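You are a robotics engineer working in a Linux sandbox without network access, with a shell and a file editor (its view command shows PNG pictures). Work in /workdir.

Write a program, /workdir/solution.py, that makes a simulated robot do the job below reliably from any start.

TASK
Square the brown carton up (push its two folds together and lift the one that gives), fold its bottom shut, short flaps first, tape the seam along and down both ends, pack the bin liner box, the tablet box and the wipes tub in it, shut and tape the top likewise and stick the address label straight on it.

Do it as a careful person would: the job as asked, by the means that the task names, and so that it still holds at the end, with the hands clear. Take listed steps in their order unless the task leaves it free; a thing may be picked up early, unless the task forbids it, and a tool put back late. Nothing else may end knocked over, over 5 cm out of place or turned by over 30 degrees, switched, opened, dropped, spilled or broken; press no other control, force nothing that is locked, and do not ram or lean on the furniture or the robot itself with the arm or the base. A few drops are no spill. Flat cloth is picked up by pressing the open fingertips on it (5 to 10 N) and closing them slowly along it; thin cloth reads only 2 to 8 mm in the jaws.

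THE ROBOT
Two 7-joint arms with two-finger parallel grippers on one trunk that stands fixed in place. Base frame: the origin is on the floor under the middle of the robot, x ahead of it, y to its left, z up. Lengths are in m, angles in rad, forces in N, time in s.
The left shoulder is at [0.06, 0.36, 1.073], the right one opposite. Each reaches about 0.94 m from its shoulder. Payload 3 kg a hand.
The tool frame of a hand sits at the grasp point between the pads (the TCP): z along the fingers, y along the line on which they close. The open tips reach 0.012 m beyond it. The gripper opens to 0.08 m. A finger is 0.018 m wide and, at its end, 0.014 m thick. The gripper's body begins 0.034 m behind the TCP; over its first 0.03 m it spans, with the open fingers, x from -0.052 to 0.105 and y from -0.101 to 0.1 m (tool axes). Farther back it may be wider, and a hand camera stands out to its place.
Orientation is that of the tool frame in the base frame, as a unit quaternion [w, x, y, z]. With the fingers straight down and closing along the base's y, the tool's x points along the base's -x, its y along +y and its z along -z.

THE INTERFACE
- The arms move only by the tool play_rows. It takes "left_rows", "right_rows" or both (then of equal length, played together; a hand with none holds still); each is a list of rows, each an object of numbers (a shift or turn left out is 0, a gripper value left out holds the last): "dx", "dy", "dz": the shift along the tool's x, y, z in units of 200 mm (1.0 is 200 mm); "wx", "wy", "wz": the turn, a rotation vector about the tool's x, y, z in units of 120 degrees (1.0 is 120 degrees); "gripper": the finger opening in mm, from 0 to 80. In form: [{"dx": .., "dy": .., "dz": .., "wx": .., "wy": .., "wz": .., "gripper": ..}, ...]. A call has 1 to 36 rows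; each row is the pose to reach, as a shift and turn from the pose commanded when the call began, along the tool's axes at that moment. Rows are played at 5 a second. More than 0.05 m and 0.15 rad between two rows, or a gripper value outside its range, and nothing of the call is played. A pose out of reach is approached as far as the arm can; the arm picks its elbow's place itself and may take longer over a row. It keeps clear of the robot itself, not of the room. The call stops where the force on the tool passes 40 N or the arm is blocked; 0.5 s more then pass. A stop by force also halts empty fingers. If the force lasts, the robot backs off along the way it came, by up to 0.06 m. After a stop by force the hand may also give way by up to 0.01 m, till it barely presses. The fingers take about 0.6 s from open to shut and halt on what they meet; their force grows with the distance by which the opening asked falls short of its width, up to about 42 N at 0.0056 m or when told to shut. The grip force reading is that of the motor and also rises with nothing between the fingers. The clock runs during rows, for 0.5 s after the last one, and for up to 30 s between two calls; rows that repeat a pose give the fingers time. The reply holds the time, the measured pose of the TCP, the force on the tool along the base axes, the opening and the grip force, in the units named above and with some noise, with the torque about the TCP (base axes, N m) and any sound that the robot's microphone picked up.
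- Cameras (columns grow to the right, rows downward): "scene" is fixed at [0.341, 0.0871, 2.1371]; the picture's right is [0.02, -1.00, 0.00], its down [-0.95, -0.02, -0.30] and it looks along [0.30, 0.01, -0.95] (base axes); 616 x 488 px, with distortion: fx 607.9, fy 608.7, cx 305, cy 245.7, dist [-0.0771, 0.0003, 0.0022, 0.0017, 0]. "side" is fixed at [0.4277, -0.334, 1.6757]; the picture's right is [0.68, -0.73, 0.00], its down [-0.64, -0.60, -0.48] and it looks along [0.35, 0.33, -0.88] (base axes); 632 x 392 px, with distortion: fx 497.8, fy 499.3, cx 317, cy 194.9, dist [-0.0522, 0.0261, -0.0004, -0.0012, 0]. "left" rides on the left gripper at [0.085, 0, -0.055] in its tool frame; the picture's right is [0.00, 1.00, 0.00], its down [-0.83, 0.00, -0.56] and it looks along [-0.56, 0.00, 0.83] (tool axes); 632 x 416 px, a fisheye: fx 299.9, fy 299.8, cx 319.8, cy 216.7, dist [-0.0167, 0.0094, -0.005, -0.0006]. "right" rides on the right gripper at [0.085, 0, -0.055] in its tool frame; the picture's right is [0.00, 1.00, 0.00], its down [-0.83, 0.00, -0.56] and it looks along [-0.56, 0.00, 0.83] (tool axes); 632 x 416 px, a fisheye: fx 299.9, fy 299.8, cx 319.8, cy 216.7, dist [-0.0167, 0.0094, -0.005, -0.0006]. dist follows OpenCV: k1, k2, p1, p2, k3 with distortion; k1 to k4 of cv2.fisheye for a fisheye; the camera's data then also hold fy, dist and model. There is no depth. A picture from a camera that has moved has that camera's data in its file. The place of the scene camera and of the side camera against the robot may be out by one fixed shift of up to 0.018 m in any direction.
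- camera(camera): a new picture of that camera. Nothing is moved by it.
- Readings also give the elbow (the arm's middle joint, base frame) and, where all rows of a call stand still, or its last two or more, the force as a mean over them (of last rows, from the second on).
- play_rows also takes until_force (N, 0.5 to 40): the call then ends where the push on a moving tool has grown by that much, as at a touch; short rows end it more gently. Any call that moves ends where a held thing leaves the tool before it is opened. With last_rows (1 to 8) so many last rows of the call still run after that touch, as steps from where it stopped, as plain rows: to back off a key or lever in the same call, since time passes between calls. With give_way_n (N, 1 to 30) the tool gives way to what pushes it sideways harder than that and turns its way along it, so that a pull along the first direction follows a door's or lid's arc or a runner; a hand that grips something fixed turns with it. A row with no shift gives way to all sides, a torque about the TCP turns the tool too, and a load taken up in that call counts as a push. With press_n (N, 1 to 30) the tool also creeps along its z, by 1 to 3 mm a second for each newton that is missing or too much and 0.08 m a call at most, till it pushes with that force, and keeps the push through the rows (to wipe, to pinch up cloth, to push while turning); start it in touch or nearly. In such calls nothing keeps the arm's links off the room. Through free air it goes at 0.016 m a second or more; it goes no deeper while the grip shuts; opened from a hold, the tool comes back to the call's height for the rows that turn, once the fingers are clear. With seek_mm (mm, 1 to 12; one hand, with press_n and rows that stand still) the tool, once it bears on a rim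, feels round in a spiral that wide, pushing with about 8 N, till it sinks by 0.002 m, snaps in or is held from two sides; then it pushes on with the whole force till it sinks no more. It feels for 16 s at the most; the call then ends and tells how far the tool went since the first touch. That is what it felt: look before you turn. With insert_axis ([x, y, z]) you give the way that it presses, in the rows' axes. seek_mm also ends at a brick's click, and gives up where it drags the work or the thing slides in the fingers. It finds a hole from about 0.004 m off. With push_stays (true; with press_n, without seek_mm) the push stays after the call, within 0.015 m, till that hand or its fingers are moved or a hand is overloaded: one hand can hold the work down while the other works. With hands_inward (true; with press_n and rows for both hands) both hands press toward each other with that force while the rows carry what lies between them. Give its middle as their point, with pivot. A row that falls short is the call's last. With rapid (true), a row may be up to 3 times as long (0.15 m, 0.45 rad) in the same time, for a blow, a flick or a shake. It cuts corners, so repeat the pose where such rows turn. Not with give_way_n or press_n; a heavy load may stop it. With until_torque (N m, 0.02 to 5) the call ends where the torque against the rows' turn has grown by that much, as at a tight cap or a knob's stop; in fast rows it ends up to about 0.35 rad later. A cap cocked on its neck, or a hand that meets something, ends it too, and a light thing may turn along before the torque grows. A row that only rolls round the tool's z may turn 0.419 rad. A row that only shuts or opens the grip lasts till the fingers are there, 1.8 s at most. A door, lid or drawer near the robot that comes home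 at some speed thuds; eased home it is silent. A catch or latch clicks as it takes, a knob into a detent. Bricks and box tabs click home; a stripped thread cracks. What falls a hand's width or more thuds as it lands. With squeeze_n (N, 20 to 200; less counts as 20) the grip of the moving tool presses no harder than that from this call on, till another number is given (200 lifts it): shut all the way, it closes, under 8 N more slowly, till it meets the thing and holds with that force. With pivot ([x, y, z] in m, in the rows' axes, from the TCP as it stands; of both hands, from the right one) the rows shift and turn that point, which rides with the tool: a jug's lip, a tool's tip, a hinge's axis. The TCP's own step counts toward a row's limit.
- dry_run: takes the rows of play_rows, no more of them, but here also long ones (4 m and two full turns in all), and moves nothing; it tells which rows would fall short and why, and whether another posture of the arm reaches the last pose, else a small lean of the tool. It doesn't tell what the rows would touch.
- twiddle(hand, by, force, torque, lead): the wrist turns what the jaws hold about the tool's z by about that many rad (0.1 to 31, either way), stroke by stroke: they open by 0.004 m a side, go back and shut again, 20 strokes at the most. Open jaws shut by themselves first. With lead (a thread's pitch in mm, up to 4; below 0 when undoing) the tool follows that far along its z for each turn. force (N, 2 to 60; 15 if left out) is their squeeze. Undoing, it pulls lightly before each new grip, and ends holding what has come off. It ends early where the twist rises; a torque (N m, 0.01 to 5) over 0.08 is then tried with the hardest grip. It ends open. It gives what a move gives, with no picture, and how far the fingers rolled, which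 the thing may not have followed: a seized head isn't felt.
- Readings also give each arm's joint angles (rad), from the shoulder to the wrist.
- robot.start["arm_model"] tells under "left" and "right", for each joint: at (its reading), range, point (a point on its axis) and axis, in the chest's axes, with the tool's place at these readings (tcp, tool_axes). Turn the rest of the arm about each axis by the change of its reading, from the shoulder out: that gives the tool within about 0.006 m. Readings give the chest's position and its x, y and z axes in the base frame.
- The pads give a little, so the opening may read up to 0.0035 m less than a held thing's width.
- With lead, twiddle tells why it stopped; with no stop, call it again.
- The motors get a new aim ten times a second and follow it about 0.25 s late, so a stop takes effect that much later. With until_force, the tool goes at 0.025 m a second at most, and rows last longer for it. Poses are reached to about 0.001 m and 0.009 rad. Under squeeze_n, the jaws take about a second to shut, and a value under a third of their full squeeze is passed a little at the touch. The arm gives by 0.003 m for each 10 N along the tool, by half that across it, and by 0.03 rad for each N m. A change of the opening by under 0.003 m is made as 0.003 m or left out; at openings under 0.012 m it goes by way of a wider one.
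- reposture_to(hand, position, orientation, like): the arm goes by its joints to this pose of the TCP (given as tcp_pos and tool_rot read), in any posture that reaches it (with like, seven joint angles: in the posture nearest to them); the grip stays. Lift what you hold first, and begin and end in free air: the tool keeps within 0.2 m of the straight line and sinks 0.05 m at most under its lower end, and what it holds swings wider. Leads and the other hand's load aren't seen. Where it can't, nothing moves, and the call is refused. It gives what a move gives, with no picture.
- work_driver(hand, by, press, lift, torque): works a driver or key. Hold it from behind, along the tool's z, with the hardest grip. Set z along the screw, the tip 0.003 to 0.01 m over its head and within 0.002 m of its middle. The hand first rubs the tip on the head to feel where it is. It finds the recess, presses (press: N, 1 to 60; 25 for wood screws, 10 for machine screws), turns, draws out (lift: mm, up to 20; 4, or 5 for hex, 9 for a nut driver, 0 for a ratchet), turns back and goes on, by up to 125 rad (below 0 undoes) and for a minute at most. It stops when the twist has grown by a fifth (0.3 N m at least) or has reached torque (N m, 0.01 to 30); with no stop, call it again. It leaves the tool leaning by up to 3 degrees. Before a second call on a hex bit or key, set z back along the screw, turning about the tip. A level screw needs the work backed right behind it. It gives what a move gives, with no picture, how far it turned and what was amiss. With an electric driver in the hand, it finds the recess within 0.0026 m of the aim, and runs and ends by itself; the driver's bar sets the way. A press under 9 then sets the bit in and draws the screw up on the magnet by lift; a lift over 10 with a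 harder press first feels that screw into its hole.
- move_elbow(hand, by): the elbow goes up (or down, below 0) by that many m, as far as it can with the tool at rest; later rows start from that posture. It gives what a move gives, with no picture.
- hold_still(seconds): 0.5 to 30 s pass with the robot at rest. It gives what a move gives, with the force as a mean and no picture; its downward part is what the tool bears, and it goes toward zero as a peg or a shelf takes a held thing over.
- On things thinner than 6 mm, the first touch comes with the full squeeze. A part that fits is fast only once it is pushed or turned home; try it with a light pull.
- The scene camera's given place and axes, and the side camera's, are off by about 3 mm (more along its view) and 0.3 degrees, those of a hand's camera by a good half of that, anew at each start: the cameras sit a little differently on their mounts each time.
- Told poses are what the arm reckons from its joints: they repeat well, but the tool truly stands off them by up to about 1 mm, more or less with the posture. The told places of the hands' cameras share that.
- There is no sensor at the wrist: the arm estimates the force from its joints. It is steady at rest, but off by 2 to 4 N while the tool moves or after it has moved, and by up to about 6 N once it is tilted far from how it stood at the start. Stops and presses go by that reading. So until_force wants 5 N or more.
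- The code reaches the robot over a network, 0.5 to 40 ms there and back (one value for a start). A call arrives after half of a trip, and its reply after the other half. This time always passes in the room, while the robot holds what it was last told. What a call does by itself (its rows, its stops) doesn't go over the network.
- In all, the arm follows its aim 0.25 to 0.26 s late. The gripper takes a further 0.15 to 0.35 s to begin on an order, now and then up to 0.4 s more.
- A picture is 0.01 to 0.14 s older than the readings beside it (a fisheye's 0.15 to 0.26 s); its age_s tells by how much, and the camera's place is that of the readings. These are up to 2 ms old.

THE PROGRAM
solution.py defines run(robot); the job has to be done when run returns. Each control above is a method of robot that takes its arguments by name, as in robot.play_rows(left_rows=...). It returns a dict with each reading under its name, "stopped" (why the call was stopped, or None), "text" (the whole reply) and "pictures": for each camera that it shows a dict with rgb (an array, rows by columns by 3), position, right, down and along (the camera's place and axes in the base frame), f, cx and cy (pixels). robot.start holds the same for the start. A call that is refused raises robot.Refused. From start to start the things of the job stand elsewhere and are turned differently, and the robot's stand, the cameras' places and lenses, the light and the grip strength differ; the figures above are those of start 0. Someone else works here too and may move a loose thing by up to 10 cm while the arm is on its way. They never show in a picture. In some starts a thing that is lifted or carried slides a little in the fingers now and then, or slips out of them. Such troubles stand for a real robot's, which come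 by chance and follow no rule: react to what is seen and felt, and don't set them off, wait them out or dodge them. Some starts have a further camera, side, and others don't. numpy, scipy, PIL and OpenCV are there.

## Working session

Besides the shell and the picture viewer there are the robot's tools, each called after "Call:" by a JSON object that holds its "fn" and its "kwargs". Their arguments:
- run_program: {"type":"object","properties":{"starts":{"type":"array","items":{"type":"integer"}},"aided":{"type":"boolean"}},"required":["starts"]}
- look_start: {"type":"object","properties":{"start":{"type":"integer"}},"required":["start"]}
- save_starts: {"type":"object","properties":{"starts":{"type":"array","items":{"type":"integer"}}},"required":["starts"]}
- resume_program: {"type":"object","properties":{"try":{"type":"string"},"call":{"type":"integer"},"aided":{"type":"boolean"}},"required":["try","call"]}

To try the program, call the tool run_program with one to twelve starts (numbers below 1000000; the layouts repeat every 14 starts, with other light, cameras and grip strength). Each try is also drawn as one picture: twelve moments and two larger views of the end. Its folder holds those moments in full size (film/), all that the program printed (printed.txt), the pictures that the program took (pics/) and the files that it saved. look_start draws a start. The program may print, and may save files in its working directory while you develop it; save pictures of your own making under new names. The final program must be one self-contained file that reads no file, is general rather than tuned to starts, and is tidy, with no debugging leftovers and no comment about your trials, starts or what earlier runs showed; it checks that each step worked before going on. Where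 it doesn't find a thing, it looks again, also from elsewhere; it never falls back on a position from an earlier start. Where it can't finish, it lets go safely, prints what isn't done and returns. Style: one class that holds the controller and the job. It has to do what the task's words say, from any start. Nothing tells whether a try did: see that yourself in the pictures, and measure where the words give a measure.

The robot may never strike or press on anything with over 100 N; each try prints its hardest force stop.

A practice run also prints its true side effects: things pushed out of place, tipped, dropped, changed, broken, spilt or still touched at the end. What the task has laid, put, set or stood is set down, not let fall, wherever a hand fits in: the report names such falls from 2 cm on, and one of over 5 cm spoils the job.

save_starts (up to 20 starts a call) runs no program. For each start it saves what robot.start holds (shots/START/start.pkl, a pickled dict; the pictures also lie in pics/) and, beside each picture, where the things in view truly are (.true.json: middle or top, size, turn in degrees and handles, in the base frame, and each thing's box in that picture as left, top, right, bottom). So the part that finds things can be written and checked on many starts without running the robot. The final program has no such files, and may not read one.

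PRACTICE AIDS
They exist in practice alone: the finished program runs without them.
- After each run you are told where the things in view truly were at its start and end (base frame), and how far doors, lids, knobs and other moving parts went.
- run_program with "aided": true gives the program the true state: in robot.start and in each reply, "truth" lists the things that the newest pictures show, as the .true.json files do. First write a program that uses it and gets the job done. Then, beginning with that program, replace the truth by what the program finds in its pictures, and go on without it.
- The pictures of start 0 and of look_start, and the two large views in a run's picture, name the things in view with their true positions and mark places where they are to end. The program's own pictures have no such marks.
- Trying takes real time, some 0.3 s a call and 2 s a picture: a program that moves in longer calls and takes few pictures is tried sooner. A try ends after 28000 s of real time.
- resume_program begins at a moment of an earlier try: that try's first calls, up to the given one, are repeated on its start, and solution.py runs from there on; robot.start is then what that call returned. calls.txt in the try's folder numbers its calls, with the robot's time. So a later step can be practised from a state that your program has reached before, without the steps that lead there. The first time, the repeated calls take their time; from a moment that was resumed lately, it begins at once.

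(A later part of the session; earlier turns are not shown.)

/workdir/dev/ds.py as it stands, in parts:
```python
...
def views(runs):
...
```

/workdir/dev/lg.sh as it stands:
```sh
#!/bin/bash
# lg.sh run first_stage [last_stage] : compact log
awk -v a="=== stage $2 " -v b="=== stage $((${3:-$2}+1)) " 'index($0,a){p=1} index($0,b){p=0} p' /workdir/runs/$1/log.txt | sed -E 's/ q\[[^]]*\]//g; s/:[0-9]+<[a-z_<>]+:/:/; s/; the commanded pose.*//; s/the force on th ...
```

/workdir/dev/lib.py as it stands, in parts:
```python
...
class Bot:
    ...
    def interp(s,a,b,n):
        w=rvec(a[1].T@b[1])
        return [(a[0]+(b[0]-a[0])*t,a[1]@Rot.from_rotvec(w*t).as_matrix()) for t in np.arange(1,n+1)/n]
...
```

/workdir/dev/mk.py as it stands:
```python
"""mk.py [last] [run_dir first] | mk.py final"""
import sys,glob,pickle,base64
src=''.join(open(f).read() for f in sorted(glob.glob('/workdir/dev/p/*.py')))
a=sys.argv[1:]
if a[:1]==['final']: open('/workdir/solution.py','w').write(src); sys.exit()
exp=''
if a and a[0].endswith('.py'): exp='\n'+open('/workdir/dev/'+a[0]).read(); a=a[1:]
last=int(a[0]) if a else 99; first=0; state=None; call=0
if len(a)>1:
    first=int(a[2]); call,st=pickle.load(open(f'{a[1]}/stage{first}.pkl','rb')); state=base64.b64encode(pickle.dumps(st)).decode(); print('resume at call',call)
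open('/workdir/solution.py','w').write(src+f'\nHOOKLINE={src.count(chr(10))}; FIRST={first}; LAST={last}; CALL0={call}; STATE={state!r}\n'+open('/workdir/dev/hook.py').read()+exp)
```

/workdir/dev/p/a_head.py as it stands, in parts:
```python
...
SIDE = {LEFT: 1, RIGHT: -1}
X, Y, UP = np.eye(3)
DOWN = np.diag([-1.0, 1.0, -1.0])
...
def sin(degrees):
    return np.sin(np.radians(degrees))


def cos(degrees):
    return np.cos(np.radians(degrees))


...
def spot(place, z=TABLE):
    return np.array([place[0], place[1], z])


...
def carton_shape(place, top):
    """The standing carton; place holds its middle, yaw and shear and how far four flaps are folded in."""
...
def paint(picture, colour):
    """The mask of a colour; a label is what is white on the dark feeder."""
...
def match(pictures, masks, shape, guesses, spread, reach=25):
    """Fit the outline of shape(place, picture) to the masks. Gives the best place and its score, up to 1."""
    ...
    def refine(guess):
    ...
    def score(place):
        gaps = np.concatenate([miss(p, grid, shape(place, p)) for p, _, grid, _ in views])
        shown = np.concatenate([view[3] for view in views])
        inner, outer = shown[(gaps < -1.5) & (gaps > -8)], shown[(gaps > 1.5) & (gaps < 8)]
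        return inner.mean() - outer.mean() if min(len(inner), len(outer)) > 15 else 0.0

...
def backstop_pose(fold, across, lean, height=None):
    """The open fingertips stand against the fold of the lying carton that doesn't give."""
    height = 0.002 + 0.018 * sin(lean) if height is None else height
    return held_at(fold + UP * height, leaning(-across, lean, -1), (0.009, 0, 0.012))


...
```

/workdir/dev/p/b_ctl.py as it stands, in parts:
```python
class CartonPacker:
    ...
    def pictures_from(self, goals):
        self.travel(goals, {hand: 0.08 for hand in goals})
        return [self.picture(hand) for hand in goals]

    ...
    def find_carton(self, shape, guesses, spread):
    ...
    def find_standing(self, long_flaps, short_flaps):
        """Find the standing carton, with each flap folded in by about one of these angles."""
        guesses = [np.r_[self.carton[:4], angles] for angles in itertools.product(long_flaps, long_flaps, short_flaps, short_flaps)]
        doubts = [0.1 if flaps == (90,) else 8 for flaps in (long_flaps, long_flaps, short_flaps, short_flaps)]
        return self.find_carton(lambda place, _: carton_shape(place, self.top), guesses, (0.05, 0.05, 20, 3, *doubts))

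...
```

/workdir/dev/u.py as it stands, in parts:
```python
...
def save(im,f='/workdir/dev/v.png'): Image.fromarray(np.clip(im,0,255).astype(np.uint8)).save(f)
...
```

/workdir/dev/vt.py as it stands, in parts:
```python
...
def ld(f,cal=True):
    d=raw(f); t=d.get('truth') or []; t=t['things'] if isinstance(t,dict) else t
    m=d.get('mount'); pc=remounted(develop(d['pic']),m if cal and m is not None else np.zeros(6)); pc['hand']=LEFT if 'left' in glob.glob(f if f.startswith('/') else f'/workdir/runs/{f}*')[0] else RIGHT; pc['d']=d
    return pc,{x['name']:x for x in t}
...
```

```bash
cd /workdir; dev/lg.sh 048_start28 5 | head -30; echo; dev/lg.sh 048_start33 2
```

```text
=== stage 5 opening the long bottom flaps after call 60
61 t154 travel:518  |l [666 110 1086] F[-1.4 0.0 -0.4] w80.0 g0 T[0.10 -0.14 -0.10] |r [665 -230 1086] F[-1.6 0.7 1.3] w79.6 g0 T[-0.24 -0.32 0.04]
   FIT ('[665.3 -60.0]', '[0.2 -5.9 -1.4 -3.1 0.1 -0.3]') sc 0.97
   TRUE front [0.658, -0.137, 0.876] yaw 0.0 tilt 90 inside [0.657, -0.06, 0.921] bW=95.9 lW=84.1 rW=84.1
64 t158 travel:925  |l [665 -3 991] F[-0.1 -0.8 1.1] w0.0 g18 T[-0.02 0.10 -0.14] |r [666 -117 991] F[-1.1 1.1 -0.2] w0.0 g18 T[-0.14 -0.46 -0.04]
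65 t161 spread_long_flaps:1163  |l [656 58 956] F[2.1 -2.3 4.5] w0.0 g18 T[0.01 0.10 -0.11] |r [675 -178 956] F[-1.9 1.6 6.4] w0.0 g18 T[-0.15 -0.11 0.10]
66 t170 wait:927 hold_still |l [656 58 956] F[1.9 -2.2 4.7] w0.0 g18 T[0.00 0.10 -0.12] |r [675 -178 956] F[-1.5 1.6 5.8] w0.0 g17 T[-0.13 -0.11 0.09]
67 t171 spread_long_flaps:1163  |l [656 32 986] F[-0.8 -0.9 -0.7] w0.0 g19 T[0.05 0.10 -0.20] |r [675 -152 986] F[0.7 -0.2 1.4] w0.0 g18 T[0.05 -0.18 0.07]
68 t173 travel:518  |l [665 110 1086] F[-1.6 0.3 1.6] w80.0 g0 T[0.04 -0.08 -0.10] |r [665 -230 1087] F[0.3 1.1 1.0] w80.0 g0 T[-0.26 -0.03 -0.04]
   FIT ('[664.0 -59.3]', '[0.7 0.2 -41.6 -4.8 -0.1 0.6]') sc 0.94
   TRUE front [0.666, -0.137, 0.876] yaw 1.0 tilt 90 inside [0.665, -0.06, 0.921] bB=-42.5 fB=-42.9 bW=89.8 lW=90.2 rW=90.2
71 t176 travel:925  |l [663 0 992] F[-1.9 -0.8 1.9] w0.0 g19 T[0.16 0.06 0.05] |r [665 -120 992] F[-0.5 -0.4 0.4] w0.0 g19 T[-0.13 -0.08 -0.07]
72 t180 spread_long_flaps:1163  |l [663 59 954] F[-0.3 -1.5 5.0] w0.0 g18 T[0.08 0.08 -0.06] |r [666 -177 955] F[-0.2 5.3 4.8] w0.0 g19 T[-0.30 -0.34 0.07]
73 t188 wait:927 hold_still |l [663 59 954] F[-0.3 -1.6 5.0] w0.0 g19 T[0.08 0.08 -0.05] |r [666 -177 955] F[-0.3 5.2 4.7] w0.0 g18 T[-0.30 -0.34 0.08]
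74 t190 spread_long_flaps:1163  |l [664 33 985] F[-0.8 0.2 0.3] w0.0 g19 T[-0.05 -0.12 -0.06] |r [664 -151 986] F[-0.7 -0.1 0.3] w0.0 g19 T[-0.14 -0.22 -0.07]
75 t192 travel:518  |l [665 111 1086] F[-0.5 0.2 0.9] w80.0 g0 T[-0.02 0.01 -0.06] |r [665 -229 1087] F[0.1 0.5 1.1] w80.0 g0 T[-0.16 -0.18 0.04]
   FIT ('[664.2 -59.1]', '[0.6 0.1 -43.9 -4.0 -0.1 0.6]') sc 0.94
   TRUE front [0.666, -0.136, 0.876] yaw 1.0 tilt 90 inside [0.665, -0.06, 0.921] bB=-44.3 fB=-43.4 bW=90.0 lW=90.0 rW=90.0
78 t195 travel:925  |l [664 0 992] F[-0.7 0.0 -0.2] w0.0 g19 T[-0.02 0.00 0.12] |r [665 -118 991] F[0.0 0.8 1.5] w0.0 g19 T[-0.10 -0.18 0.23]
79 t199 spread_long_flaps:1163  |l [663 59 955] F[-1.4 -3.8 4.8] w0.0 g19 T[0.00 -0.12 -0.17] |r [665 -177 954] F[-2.6 5.0 3.1] w0.0 g18 T[-0.12 -0.23 0.13]
80 t207 wait:927 hold_still |l [663 59 955] F[-1.5 -3.8 4.9] w0.0 g19 T[0.01 -0.12 -0.17] |r [665 -177 954] F[-2.4 5.0 3.0] w0.0 g18 T[-0.11 -0.23 0.12]
81 t209 spread_long_flaps:1163  |l [663 34 984] F[-1.1 0.8 1.1] w0.0 g19 T[-0.06 0.07 -0.16] |r [665 -151 986] F[-1.0 0.1 0.5] w0.0 g20 T[-0.02 -0.31 -0.13]
82 t211 travel:518  |l [664 111 1086] F[-1.0 0.0 1.1] w80.0 g0 T[0.05 -0.05 -0.11] |r [665 -229 1087] F[-0.9 0.2 1.4] w80.0 g0 T[-0.04 -0.29 0.12]
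   FIT ('[663.9 -59.3]', '[0.5 0.1 -43.9 -2.8 -0.3 0.6]') sc 0.95
   TRUE front [0.665, -0.136, 0.876] yaw 1.0 tilt 90 inside [0.664, -0.06, 0.921] bB=-44.3 fB=-44.1 bW=90.1 lW=89.9 rW=89.9
85 t214 travel:925  |l [663 -1 992] F[-1.8 0.5 0.2] w0.0 g18 T[-0.08 -0.14 -0.16] |r [664 -117 991] F[0.8 -1.0 0.6] w0.0 g19 T[0.21 -0.01 -0.07]
86 t218 spread_long_flaps:1163  |l [663 59 954] F[-1.6 -2.4 4.8] w0.0 g19 T[0.10 -0.13 -0.06] |r [665 -178 955] F[-1.0 2.2 4.9] w0.0 g19 T[-0.02 -0.29 0.12]
87 t226 wait:927 hold_still |l [663 59 954] F[-1.6 -2.4 4.8] w0.0 g19 T[0.10 -0.13 -0.04] |r [665 -178 955] F[-0.9 2.2 4.9] w0.0 g19 T[-0.02 -0.29 0.12]
88 t228 spread_long_flaps:1163  |l [663 32 985] F[0.0 1.2 0.6] w0.0 g18 T[-0.01 0.21 -0.21] |r [665 -152 985] F[0.1 -0.6 -0.6] w0.0 g19 T[0.21 -0.06 0.02]
!!! TROUBLE the long flaps don't stay open

=== stage 2 squaring the carton after call 24
25 t46 travel:518  |l [702 100 1000] F[0.2 0.7 0.9] w80.2 g0 T[-0.09 -0.03 0.13] |r [702 -241 1000] F[0.1 -1.0 -0.6] w80.2 g0 T[0.12 0.01 0.18]
   FIT ('[701.9 -70.2]', '[-93.5 2.0]') sc 1.00
   TRUE front [0.705, 0.005, 0.752] yaw -93.0 tilt 0 inside [0.661, 0.008, 0.828] bW=178.0 lW=2.0 rW=2.0
28 t48 travel:518  |l [702 100 1000] F[0.3 0.0 0.2] w80.2 g0 T[-0.13 -0.03 0.10] |r [702 -241 1000] F[0.7 -1.4 0.1] w80.2 g0 T[0.19 -0.01 0.18]
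   FIT ('[702.1 -70.4]', '[-93.5 2.0]') sc 1.00
   TRUE front [0.705, 0.005, 0.752] yaw -93.0 tilt 0 inside [0.661, 0.008, 0.828] bW=178.0 lW=2.0 rW=2.0
31 t53 travel:769  |l [702 219 1000] F[-0.4 -0.7 1.1] w80.2 g0 T[0.07 0.01 0.03] |r [669 -118 784] F[-0.1 -1.9 -2.3] w80.2 g0 T[0.42 -0.01 0.12]
32 t55 drag_to_bench:824  |r [669 -118 775] F[-0.1 -2.2 -1.3] w80.2 g0 T[0.28 0.05 0.01]
     >> stopped in row 6 (right hand): touch
33 t56 drag_to_bench:824  |r [623 -109 775] F[3.9 -0.3 5.0] w80.2 g0 T[0.26 0.13 -0.20]
34 t58 drag_to_bench:824  |r [621 -109 831] F[-0.6 -0.6 -0.5] w80.2 g0 T[0.30 -0.34 -0.03]
35 t62 travel:518  |l [702 100 1000] F[-0.1 0.9 0.6] w80.2 g0 T[-0.23 -0.02 0.04] |r [702 -239 996] F[1.0 -0.4 -1.8] w80.2 g0 T[0.25 0.24 0.00]
   FIT ('[653.8 -60.4]', '[-90.6 2.2]') sc 1.00
   TRUE front [0.654, 0.015, 0.752] yaw -90.0 tilt 0 inside [0.61, 0.015, 0.828] bW=178.0 lW=2.0 rW=2.0
38 t70 travel:782  |l [656 142 784] F[1.3 0.0 0.7] w39.9 g0 T[-0.12 0.17 0.12] |r [674 -222 794] F[0.3 -1.1 -1.0] w80.2 g0 T[0.17 0.07 0.07]
39 t71 lift_fold:829  |l [656 142 764] F[-0.8 0.0 1.8] w39.9 g0 T[-0.12 -0.04 0.10] |r [674 -223 774] F[-1.7 -0.2 -1.9] w80.2 g0 T[0.11 -0.18 -0.04]
40 t72 lift_fold:829  |l [656 134 764] F[0.1 0.8 1.0] w39.9 g0 T[-0.17 0.08 -0.03] |r [674 -214 774] F[0.6 -1.8 -0.1] w80.2 g0 T[0.29 -0.02 0.02]
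41 t72 lift_fold:829  |l [656 133 764] F[-0.1 13.3 3.3] w40.3 g0 T[0.09 0.13 -0.02] |r [674 -214 774] F[-0.3 -14.8 -0.9] w80.2 g0 T[0.07 -0.15 0.41]
42 t73 lift_fold:829  |l [658 133 765] F[-1.2 28.0 5.2] w40.3 g1 T[0.12 0.05 -0.26] |r [674 -214 774] F[-1.9 -26.8 1.2] w80.2 g0 T[-0.23 -0.23 0.60]
43 t74 lift_fold:829  |l [658 133 765] F[-1.6 31.6 7.6] w40.3 g0 T[0.13 0.07 -0.29] |r [675 -214 774] F[-1.6 -31.9 1.0] w80.2 g0 T[-0.20 -0.27 0.72]
44 t81 lift_fold:829  |l [656 70 766] F[1.9 1.2 1.6] w39.9 g0 T[-0.03 -0.02 0.00] |r [671 -212 896] F[0.1 -3.2 -1.8] w80.2 g0 T[0.13 0.03 -0.06]
     >> stopped in row 32 (left hand): the force on the tool passed its limit at 40 N (the readings are from after the stop)
!!! TROUBLE the arm was stopped: stopped in row 32 (left hand): the force on the tool passed its limit at 40 N (the readings are from after the stop)
45 t82 jaws:474  |l [656 69 766] F[1.7 1.1 0.5] w55.9 g0 T[-0.06 0.17 -0.01]
46 t83 jaws:474  |r [671 -211 896] F[0.1 -2.6 -2.0] w80.2 g0 T[0.16 0.03 -0.07]
47 t84 attempt:1158  |l [656 98 806] F[-1.5 -0.9 -0.5] w55.9 g0 T[0.10 -0.18 0.16] |r [649 -211 941] F[-0.6 -1.4 -1.0] w80.2 g0 T[0.10 0.05 -0.07]
48 t86 attempt:1158  |l [655 98 1080] F[0.4 1.1 1.6] w55.9 g0 T[-0.13 -0.08 0.15] |r [649 -210 1080] F[0.7 -0.8 -1.1] w80.2 g0 T[0.20 0.02 -0.18]
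     >> heard: thud
=== stage 2 squaring the carton after call 48
49 t93 travel:518  |l [654 108 1000] F[0.8 -0.8 0.2] w80.2 g0 T[-0.07 0.13 0.07] |r [654 -229 1000] F[1.1 -1.4 -0.5] w80.2 g0 T[0.16 0.15 0.13]
   FIT ('[630.0 -91.4]', '[-86.2 18.0]') sc 0.97
   TRUE front [0.625, -0.019, 0.752] yaw -86.0 tilt 0 inside [0.581, -0.022, 0.828] bW=162.4 lW=17.6 rW=17.6
52 t101 travel:782  |l [616 106 784] F[0.3 -0.7 1.3] w39.9 g0 T[0.08 0.03 0.08] |r [660 -250 833] F[0.0 -0.2 -1.5] w80.2 g0 T[0.16 -0.13 -0.10]
53 t102 lift_fold:829  |l [617 107 764] F[1.2 -0.1 1.2] w39.9 g0 T[-0.09 0.22 0.00] |r [661 -249 813] F[0.2 -0.9 -2.1] w80.2 g0 T[0.26 -0.06 -0.01]
54 t103 lift_fold:829  |l [617 99 765] F[0.1 -0.4 1.0] w39.9 g0 T[0.00 0.10 0.03] |r [660 -241 813] F[0.9 -0.5 -1.2] w80.2 g0 T[0.20 -0.06 -0.02]
55 t104 lift_fold:829  |l [618 99 765] F[-1.4 8.0 1.9] w39.9 g0 T[-0.04 -0.03 0.00] |r [660 -240 814] F[0.6 -8.2 -0.5] w80.2 g0 T[0.13 -0.03 0.08]
56 t110 lift_fold:829  |l [620 61 767] F[-0.4 3.2 -1.7] w40.3 g0 T[0.06 -0.03 0.16] |r [657 -191 909] F[0.1 -6.9 6.4] w80.2 g0 T[0.21 0.00 0.16]
57 t113 lift_fold:829  |l [619 61 765] F[1.0 -0.4 0.9] w39.9 g0 T[0.03 0.11 0.15] |r [662 -285 818] F[0.0 -1.1 -1.7] w80.2 g0 T[0.27 -0.13 -0.01]
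58 t116 push_over:833  |l [620 72 773] F[-0.1 -0.9 1.6] w39.9 g0 T[0.08 -0.16 0.20]
59 t117 push_over:833  |l [620 48 773] F[-0.9 3.1 2.3] w39.9 g0 T[-0.14 0.00 0.22] |r [663 -284 818] F[-0.5 -3.3 0.3] w80.2 g0 T[0.38 -0.07 -0.02]
60 t122 push_over:833  |l [620 63 773] F[-0.9 3.3 3.2] w40.3 g0 T[0.19 -0.24 0.42] |r [654 -155 912] F[-3.4 -4.1 14.4] w80.2 g0 T[0.60 -0.31 0.19]
61 t124 push_over:833  |l [616 101 932] F[-0.5 0.1 0.9] w39.9 g0 T[-0.01 -0.08 0.18]
62 t127 push_over:833  |r [646 -38 870] F[0.4 -1.5 -1.1] w80.2 g0 T[0.19 -0.01 0.05]
63 t152 wait:814 hold_still |l [616 101 932] F[-0.7 -0.1 1.7] w39.9 g0 T[0.03 -0.04 0.27] |r [646 -38 870] F[0.4 -1.6 -1.6] w80.2 g0 T[0.23 -0.01 0.04]
64 t156 push_over:833  |r [655 -182 932] F[-0.7 -1.0 -0.6] w80.2 g0 T[0.16 0.00 -0.21]
65 t164 travel:518  |l [627 105 1066] F[1.1 -1.2 0.3] w80.2 g0 T[-0.10 0.17 0.06] |r [629 -234 1068] F[0.5 -1.1 -1.1] w80.2 g0 T[0.10 0.05 0.12]
   FIT ('[625.9 -47.7]', '[-87.1 91.9]') sc 0.97
   TRUE inside [0.582, -0.052, 0.828] bW=88.2 lW=91.8 rW=91.8
```

```bash
cd /workdir; grep -A1 -E "^(43|44|55|56|57) " runs/048_start33/log.txt | cut -c1-420; for s in 28 30 31; do grep -E "lift_fold" runs/048_start$s/log.txt | tail -3 | cut -c1-330; done; ls runs/048_start33/ runs/048_start33/film | head -60 | tr '\n' ' '; cat dev/vt.py; cat dev/ds.py
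```

```text
43 t74 lift_fold:786<square:829  |l [658 133 765] F[-1.6 31.6 7.6] w40.3 g0 T[0.13 0.07 -0.29] q[0.5 0.8 -0.2 1.8 0.3 0.6 1.8] |r [675 -214 774] F[-1.6 -31.9 1.0] w80.2 g0 T[-0.20 -0.27 0.72] q[0.4 0.7 -0.2 2.1 0.0 0.1 0.8]
44 t81 lift_fold:797<square:829  |l [656 70 766] F[1.9 1.2 1.6] w39.9 g0 T[-0.03 -0.02 0.00] q[0.1 0.8 0.4 1.8 0.8 0.5 1.2] |r [671 -212 896] F[0.1 -3.2 -1.8] w80.2 g0 T[0.13 0.03 -0.06] q[0.6 0.4 -0.4 2.2 0.0 0.1 0.8]
     >> stopped in row 32 (left hand): the force on the tool passed its limit at 40 N (the readings are from after the stop); the commanded pose is now the measured one
--
55 t104 lift_fold:786<square:829  |l [618 99 765] F[-1.4 8.0 1.9] w39.9 g0 T[-0.04 -0.03 0.00] q[0.6 0.7 -0.2 1.9 0.3 0.5 1.9] |r [660 -240 814] F[0.6 -8.2 -0.5] w80.2 g0 T[0.13 -0.03 0.08] q[0.6 0.6 -0.3 2.2 0.8 0.0 0.0]
56 t110 lift_fold:797<square:829  |l [620 61 767] F[-0.4 3.2 -1.7] w40.3 g0 T[0.06 -0.03 0.16] q[-0.2 0.9 0.6 1.9 1.0 0.3 0.9] |r [657 -191 909] F[0.1 -6.9 6.4] w80.2 g0 T[0.21 0.00 0.16] q[1.0 0.4 -0.6 2.2 0.6 0.1 0.3]
57 t113 lift_fold:798<square:829  |l [619 61 765] F[1.0 -0.4 0.9] w39.9 g0 T[0.03 0.11 0.15] q[0.7 0.7 -0.2 1.9 0.3 0.6 1.9] |r [662 -285 818] F[0.0 -1.1 -1.7] w80.2 g0 T[0.27 -0.13 -0.01] q[0.4 0.6 -0.2 2.2 0.9 0.0 -0.2]
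58 t116 push_over:808<square:833  |l [620 72 773] F[-0.1 -0.9 1.6] w39.9 g0 T[0.08 -0.16 0.20] q[-0.3 0.9 0.7 1.9 1.2 0.5 0.7]
31 t54 lift_fold:786<square:829  |l [664 132 765] F[-2.8 31.2 6.3] w40.1 g0 T[0.23 -0.14 -0.37] q[0.6 0.8 -0.3 1.8 0.3 0.6 1.7] |r [678 -216 773] F[-1.9 -30.4 0.8] w80.2 g0 T[-0.62 -0.30 0.75] q[0.4 0.7 -0.2 2.1 0.1 0.1 0.8]
32 t62 lift_fold:797<square:829  |l [662 60 766] F[-1.8 6.2 -2.2] w40.1 g0 T[0.10 -0.01 -0.15] q[0.0 0.9 0.4 1.7 1.0 0.6 0.9] |r [675 -193 910] F[-0.4 -5.2 8.1] w80.0 g0 T[0.07 -0.27 0.08] q[0.7 0.4 -0.4 2.2 0.0 0.1 0.8]
33 t65 lift_fold:798<square:829  |l [661 60 764] F[-0.4 -0.9 0.7] w40.1 g0 T[0.09 -0.09 -0.13] q[0.7 0.8 -0.2 1.7 0.3 0.6 1.8] |r [672 -288 817] F[-0.3 1.6 0.0] w80.0 g0 T[-0.22 0.02 -0.05] q[0.3 0.6 -0.2 2.2 0.1 -0.0 0.6]
31 t55 lift_fold:786<square:829  |l [659 112 764] F[-0.1 29.1 3.1] w40.3 g0 T[0.04 0.14 -0.23] q[0.6 0.8 -0.2 1.8 0.3 0.6 1.8] |r [676 -235 774] F[0.4 -28.1 3.5] w80.0 g0 T[-0.24 0.28 0.66] q[0.5 0.7 -0.3 2.1 0.4 0.1 0.5]
32 t63 lift_fold:797<square:829  |l [657 39 766] F[-1.1 4.7 -3.4] w40.0 g1 T[-0.16 -0.31 0.12] q[-0.0 0.9 0.5 1.8 0.9 0.5 1.0] |r [672 -213 909] F[1.5 -4.5 5.9] w80.0 g0 T[0.16 0.14 0.04] q[0.8 0.4 -0.5 2.2 0.3 0.1 0.6]
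33 t66 lift_fold:798<square:829  |l [657 40 765] F[0.8 -0.1 1.5] w40.0 g0 T[0.01 -0.06 0.00] q[0.7 0.8 -0.2 1.7 0.3 0.6 1.9] |r [672 -307 818] F[1.1 -0.6 1.2] w80.0 g0 T[0.13 0.20 0.12] q[0.3 0.6 -0.1 2.2 0.4 -0.0 0.3]
35 t60 lift_fold:786<square:829  |l [673 92 772] F[-2.0 28.9 4.9] w80.2 g0 T[0.28 0.04 -0.54] q[0.7 0.8 -0.3 1.9 0.1 0.2 0.9] |r [659 -256 765] F[-0.7 -28.6 2.4] w40.3 g0 T[-0.48 -0.18 0.17] q[0.3 0.7 -0.2 2.0 0.2 0.5 1.6]
36 t68 lift_fold:797<square:829  |l [669 73 909] F[-1.4 6.2 7.5] w80.2 g0 T[-0.13 -0.12 -0.18] q[1.0 0.5 -0.5 2.0 0.0 0.3 1.0] |r [657 -180 766] F[1.9 -2.5 -1.6] w40.3 g0 T[-0.39 -0.07 0.02] q[-0.2 0.8 0.4 1.9 0.9 0.7 0.9]
37 t71 lift_fold:798<square:829  |l [666 168 817] F[-0.3 -0.4 1.8] w80.2 g0 T[0.06 -0.05 0.12] q[0.6 0.6 -0.3 2.1 0.1 0.0 0.9] |r [657 -180 765] F[0.9 1.5 0.8] w39.9 g0 T[-0.25 -0.03 -0.03] q[0.4 0.7 -0.1 1.9 0.3 0.5 1.6]
runs/048_start33/: c002_left.pkl c003_right.pkl c005_left.pkl c006_right.pkl c008_left.pkl c009_right.pkl c011_left.pkl c013_right.pkl c015_left.pkl c026_left.pkl c027_right.pkl c029_left.pkl c030_right.pkl c036_left.pkl c037_right.pkl c050_left.pkl c051_right.pkl c066_left.pkl c067_right.pkl c074_left.pkl c075_right.pkl c083_left.pkl c084_right.pkl c086_left.pkl c087_right.pkl c093_left.pkl c094_right.pkl c100_left.pkl c101_right.pkl c107_left.pkl c108_right.pkl c118_left.pkl c119_right.pkl c125_left.pkl c126_right.pkl c132_left.pkl c133_right.pkl c139_left.pkl c140_right.pkl c150_left.pkl c151_right.pkl c157_left.pkl c158_right.pkl c164_left.pkl c165_right.pkl c171_left.pkl c172_right.pkl calls.txt film film.png log.txt pics printed.txt solution.py stage0.pkl stage1.pkl stage2.pkl stage3.pkl stage4.pkl import sys,pickle,glob,time,json; sys.path.insert(0,'/workdir/dev')
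exec(''.join(open(f).read() for f in sorted(glob.glob('/workdir/dev/p/*.py'))))
from PIL import Image
np.set_printoptions(precision=4, suppress=True, linewidth=200)
def raw(f):
    d=pickle.load(open(glob.glob(f if f.startswith('/') else f'/workdir/runs/{f}*')[0],'rb'))
    if 'png' in d: d['pic']['rgb']=cv2.imdecode(d['png'],1)
    return d
def ld(f,cal=True):
    d=raw(f); t=d.get('truth') or []; t=t['things'] if isinstance(t,dict) else t
    m=d.get('mount'); pc=remounted(develop(d['pic']),m if cal and m is not None else np.zeros(6)); pc['hand']=LEFT if 'left' in glob.glob(f if f.startswith('/') else f'/workdir/runs/{f}*')[0] else RIGHT; pc['d']=d
    return pc,{x['name']:x for x in t}
def overlay(pc,mask,solids):
    im=pc['rgb'].copy()
    if mask is not None:
        e=cv2.morphologyEx(mask.astype(np.uint8),cv2.MORPH_GRADIENT,np.ones((2,2)))>0; im[e]=(0,255,255)
    if solids is not None:
        g=np.argwhere(np.ones(im.shape[:2]))[:,::-1]; m=miss(pc,rays(pc,g),solids).reshape(im.shape[:2]); im[np.abs(m)<0.5]=(255,0,255)
    im[~pc['free']]//=2
    return im
def sheet(ims,cols=3,f='/workdir/dev/v.png',size=(632,416)):
    ims=[cv2.resize(i,size,interpolation=cv2.INTER_AREA if i.shape[1]>size[0] else cv2.INTER_CUBIC) for i in ims]; ims=ims+[ims[0]*0]*(-len(ims)%cols)
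    Image.fromarray(np.vstack([np.hstack(ims[i:i+cols]) for i in range(0,len(ims),cols)])).save(f)
"""dataset of carton views with true place"""
from vt import *
import re
def true_place(T,top):
    c=T.get('brown carton'); i=T.get('brown carton inside')
    return c,i
def views(runs):
    for run in runs:
        L=open(f'{run}/log.txt').read().split('\n'); st=0
        for k,l in enumerate(L):
            m=re.match(r'=== stage (\d+)',l)
            if m: st=int(m[1])
            if l.startswith('   FIT (') and ' pic ' in L[k-1] and ' pic ' in L[k-2]:
                v=[float(x) for x in re.findall(r'-?\d+\.\d+',l)]; pl=np.array(v[:-1]); pl[:2]/=1000
                yield run,st,[glob.glob(f'{run}/c{int(x.split()[0]):03d}_*')[0] for x in L[k-2:k]],pl,v[-1],L[k+1]
```

```bash
cd /workdir; dev/lg.sh 047_start33 2 | tail -12 | cut -c1-260; cat runs/047_start33/calls.txt | sed -n '40,48p' | cut -c1-200; cat runs/048_start33/calls.txt | sed -n '42,50p' | cut -c1-200; ls runs/048_start33/film; ls runs/047_start33/film
```

```text
39 t71 lift_fold:799  |l [655 136 764] F[-1.5 0.0 1.2] w39.9 g0 T[-0.17 -0.06 0.11] |r [673 -212 774] F[-1.2 -0.1 -1.5] w80.2 g0 T[0.02 -0.16 -0.09]
40 t72 lift_fold:799  |l [656 135 764] F[-2.1 13.7 2.7] w40.3 g0 T[-0.04 -0.04 -0.25] |r [673 -212 773] F[-0.2 -15.2 0.5] w80.2 g0 T[-0.11 -0.01 0.30]
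41 t73 lift_fold:799  |l [657 135 764] F[-2.8 27.1 4.8] w40.3 g1 T[0.19 0.00 -0.27] |r [674 -211 773] F[-1.7 -29.3 1.8] w80.2 g0 T[-0.09 -0.11 0.59]
42 t74 lift_fold:799  |l [657 135 764] F[-2.3 26.9 4.4] w40.3 g1 T[0.18 0.02 -0.27] |r [674 -211 783] F[1.3 -27.6 -1.1] w80.2 g0 T[-0.19 -0.02 0.48]
43 t77 lift_fold:799  |l [656 120 765] F[-0.6 2.6 3.9] w39.9 g0 T[0.08 0.03 -0.09] |r [671 -210 855] F[1.0 -4.0 -1.3] w80.2 g0 T[-0.02 -0.05 -0.06]
     >> stopped in row 15 (left hand): the force on the tool passed its limit at 40 N (the readings are from after the stop)
 hook, fold, across), 20
    self.play_both([stroke(angle, np.interp(angle, (28, 60), (0, 0.08))) for angle in np.r_[8:20:2, 20:75:3]])
    return self.play({hand: [moment[hand] for moment in moments] for hand in moments[0]}, **options)
InterruptedError: the arm was stopped: stopped in row 15 (left hand): the force on the tool passed its limit at 40 N (the readings are from after the stop)

END 43 77.1
40 71.7 s play_rows
41 72.7 s play_rows
42 73.8 s play_rows
43 77.1 s play_rows
42 73.3 s play_rows
43 74.2 s play_rows
44 81.1 s play_rows
45 82.0 s play_rows
46 82.7 s play_rows
47 84.4 s play_rows
48 86.3 s play_rows
49 93.0 s play_rows
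50 93.0 s camera
00_0s.png
01_25s.png
02_42s.png
03_70s.png
04_93s.png
05_116s.png
06_164s.png
07_201s.png
08_256s.png
09_328s.png
10_390s.png
11_442s.png
00_0s.png
01_9s.png
02_19s.png
03_26s.png
04_31s.png
05_37s.png
06_42s.png
07_52s.png
08_60s.png
09_69s.png
10_77s.png
11_77s.png
```

```bash
cd /workdir/dev; python3 - <<'E'
from PIL import Image
fs=['../runs/047_start33/film/09_69s.png','../runs/047_start33/film/11_77s.png','../runs/048_start33/film/04_93s.png']
ims=[Image.open(f).convert('RGB') for f in fs]; print([i.size for i in ims])
w,h=ims[0].size; s=Image.new('RGB',(w*3,h))
for i,m in enumerate(ims): s.paste(m.resize((w,h)),(i*w,0))
s.save('v.png')
E
dev=1; grep -E "^(3[6-9]|4[0-3]) " ../runs/047_start33/log.txt | grep -v pic | cut -c1-330 | tail -3; grep -B1 -A1 TRUE ../runs/047_start33/log.txt | grep -E "FIT|TRUE" | tail -2
```

```text
[(640, 400), (640, 400), (640, 400)]
41 t73 lift_fold:758<square:799  |l [657 135 764] F[-2.8 27.1 4.8] w40.3 g1 T[0.19 0.00 -0.27] q[0.5 0.8 -0.2 1.8 0.2 0.6 1.8] |r [674 -211 773] F[-1.7 -29.3 1.8] w80.2 g0 T[-0.09 -0.11 0.59] q[0.4 0.7 -0.2 2.1 0.0 0.1 0.8]
42 t74 lift_fold:768<square:799  |l [657 135 764] F[-2.3 26.9 4.4] w40.3 g1 T[0.18 0.02 -0.27] q[0.5 0.8 -0.2 1.8 0.2 0.6 1.8] |r [674 -211 783] F[1.3 -27.6 -1.1] w80.2 g0 T[-0.19 -0.02 0.48] q[0.4 0.7 -0.2 2.1 0.0 0.1 0.8]
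43 t77 lift_fold:769<square:799  |l [656 120 765] F[-0.6 2.6 3.9] w39.9 g0 T[0.08 0.03 -0.09] q[0.3 0.7 0.0 1.9 0.4 0.5 1.5] |r [671 -210 855] F[1.0 -4.0 -1.3] w80.2 g0 T[-0.02 -0.05 -0.06] q[0.6 0.5 -0.3 2.2 0.0 0.0 0.8]
   FIT ('[652.9 -58.6]', '[-90.6 2.3]') sc 0.91
   TRUE front [0.653, 0.017, 0.752] yaw -90.0 tilt 0 inside [0.609, 0.017, 0.828] bW=178.0 lW=2.0 rW=2.0
```

View /workdir/dev/v.png

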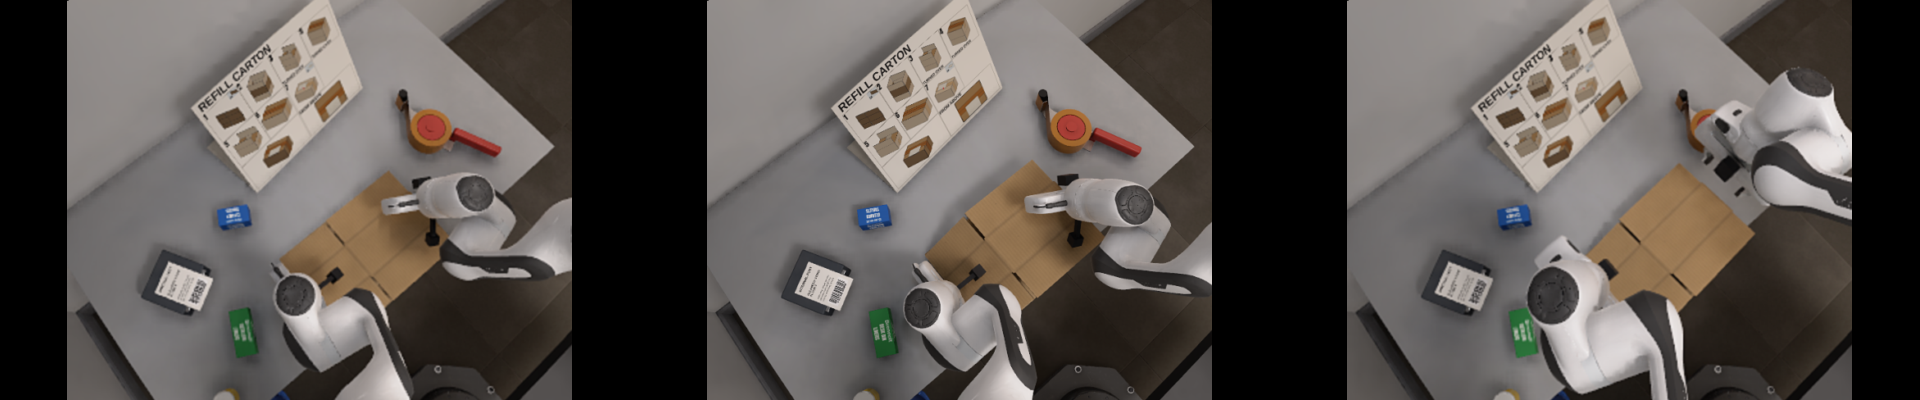

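```bash
cd /workdir/dev; python3 - <<'E'
from ds import *
import time
for run in ['048_start28','048_start30','048_start31','048_start33']:
  k=0
  for r,st,fs,pl,sc,tr in views([f'/workdir/runs/{run}']):
    if st!=5: continue
    k+=1
    if k>2: break
    pcs=[ld(f)[0] for f in fs]; top=pcs[0]['d']['top']; masks=[paint(p,'brown') for p in pcs]
    o=f'{run} {k} '
    t=time.time()
    for a in itertools.product((0,-42),(0,-42)):
        p,s=match(pcs,masks,lambda place,_:carton_shape(place,top),[np.r_[pl[:4],a,0,0]],np.array((0.05,0.05,20,3,8,8,8,8.)))
        o+=f'| {a} -> {p[4]:.0f} {p[5]:.0f} {s:.3f} '
    print(o,f'{time.time()-t:.1f}s')
E
```

```text
048_start28 1 | (0, 0) -> -1 -3 0.967 | (0, -42) -> -2 -29 0.919 | (-42, 0) -> -37 -3 0.922 | (-42, -42) -> -36 -30 0.885  0.8s
048_start28 2 | (0, 0) -> 3 -5 0.907 | (0, -42) -> 3 -42 0.907 | (-42, 0) -> -42 -5 0.940 | (-42, -42) -> -42 -41 0.935  0.8s
048_start30 1 | (0, 0) -> -0 -3 0.953 | (0, -42) -> -1 -32 0.901 | (-42, 0) -> -36 -2 0.900 | (-42, -42) -> -36 -32 0.861  0.8s
048_start30 2 | (0, 0) -> 4 -3 0.904 | (0, -42) -> 4 -43 0.914 | (-42, 0) -> -43 -3 0.935 | (-42, -42) -> -43 -43 0.936  0.8s
048_start31 1 | (0, 0) -> 1 4 0.963 | (0, -42) -> 2 -41 0.925 | (-42, 0) -> -40 4 0.908 | (-42, -42) -> -40 -42 0.878  0.8s
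048_start31 2 | (0, 0) -> 6 6 0.901 | (0, -42) -> 6 -43 0.939 | (-42, 0) -> -45 6 0.910 | (-42, -42) -> -45 -43 0.943  0.8s
048_start33 1 | (0, 0) -> -3 -3 0.980 | (0, -42) -> -3 -30 0.931 | (-42, 0) -> -32 -3 0.926 | (-42, -42) -> -32 -30 0.891  0.7s
048_start33 2 | (0, 0) -> 4 -33 0.899 | (0, -42) -> 5 -42 0.939 | (-42, 0) -> -43 -33 0.934 | (-42, -42) -> -43 -43 0.974  0.8s
```

```bash
cd /workdir/dev; cat > ed.py <<'E'
import glob
def rep(a,b,n=1):
    hits=[f for f in glob.glob('/workdir/dev/p/*.py') if a in open(f).read()]
    assert len(hits)==1 and open(hits[0]).read().count(a)==n,(a,hits,[open(f).read().count(a) for f in hits])
    s=open(hits[0]).read(); open(hits[0],'w').write(s.replace(a,b))
E
python3 - <<'E'
from ed import rep
rep('''    best = (None, 0.0)
    for guess in np.array(guesses, float):
        place = refine(guess)
        best = max(best, (place, score(place)), key=lambda result: result[1])
        if best[1] > 0.93:
            break
    return best
''','''    places = [refine(guess) for guess in np.array(guesses, float)]
    return max([(None, 0.0)] + [(place, score(place)) for place in places], key=lambda result: result[1])
''')
rep('''    def side_views(self, z, ahead=0.0):
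''','''    def front_views(self, z):
        return {hand: (spot(self.carton, z) + Y * side * 0.14 - X * 0.12, DOWN) for hand, side in SIDE.items()}

    def side_views(self, z, ahead=0.0):
''')
rep('''    def find_carton(self, shape, guesses, spread):
        for rise, ahead in ((0.16, 0), (0.18, 0.04), (0.23, -0.05)):
            pictures = self.pictures_from(self.side_views(max(self.top, 0.84) + rise, ahead))
''','''    def find_carton(self, shape, guesses, spread, front=False):
        for rise, ahead in ((0.16, 0), (0.18, 0.04), (0.23, -0.05)):
            z = max(self.top, 0.84) + rise
            pictures = self.pictures_from(self.front_views(z)) if front else []
            pictures += self.pictures_from(self.side_views(z, ahead))
''')
rep('''    def find_standing(self, long_flaps, short_flaps):''','''    def find_standing(self, long_flaps, short_flaps, front=False):''')
rep('''guesses, (0.05, 0.05, 20, 3, *doubts))''','''guesses, (0.05, 0.05, 20, 3, *doubts), front)''')
rep('''            pictures += self.pictures_from({hand: (spot(self.carton, 1.09) + Y * side * 0.16 - X * 0.08, DOWN)
                                            for hand, side in SIDE.items()})
''','''            pictures += self.pictures_from(self.front_views(1.09))
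''')
rep('''            self.find_standing((0, -42), (0,))''','''            self.find_standing((0, -42), (0,), front=True)''')
rep('''            return {back: backstop_pose(fold + across * stop_at, across, np.interp(angle, (24, 72), (2, 46))),
                    hook''','''            climb = np.interp(angle, (24, 60), (0, 0.004)) * (UP + across * cos(angle) / sin(angle))
            return {back: backstop_pose(fold + across * stop_at + climb, across, np.interp(angle, (24, 72), (2, 46))),
                    hook''')
E
cd ..; python3 dev/mk.py
```

```text
(no output)
```

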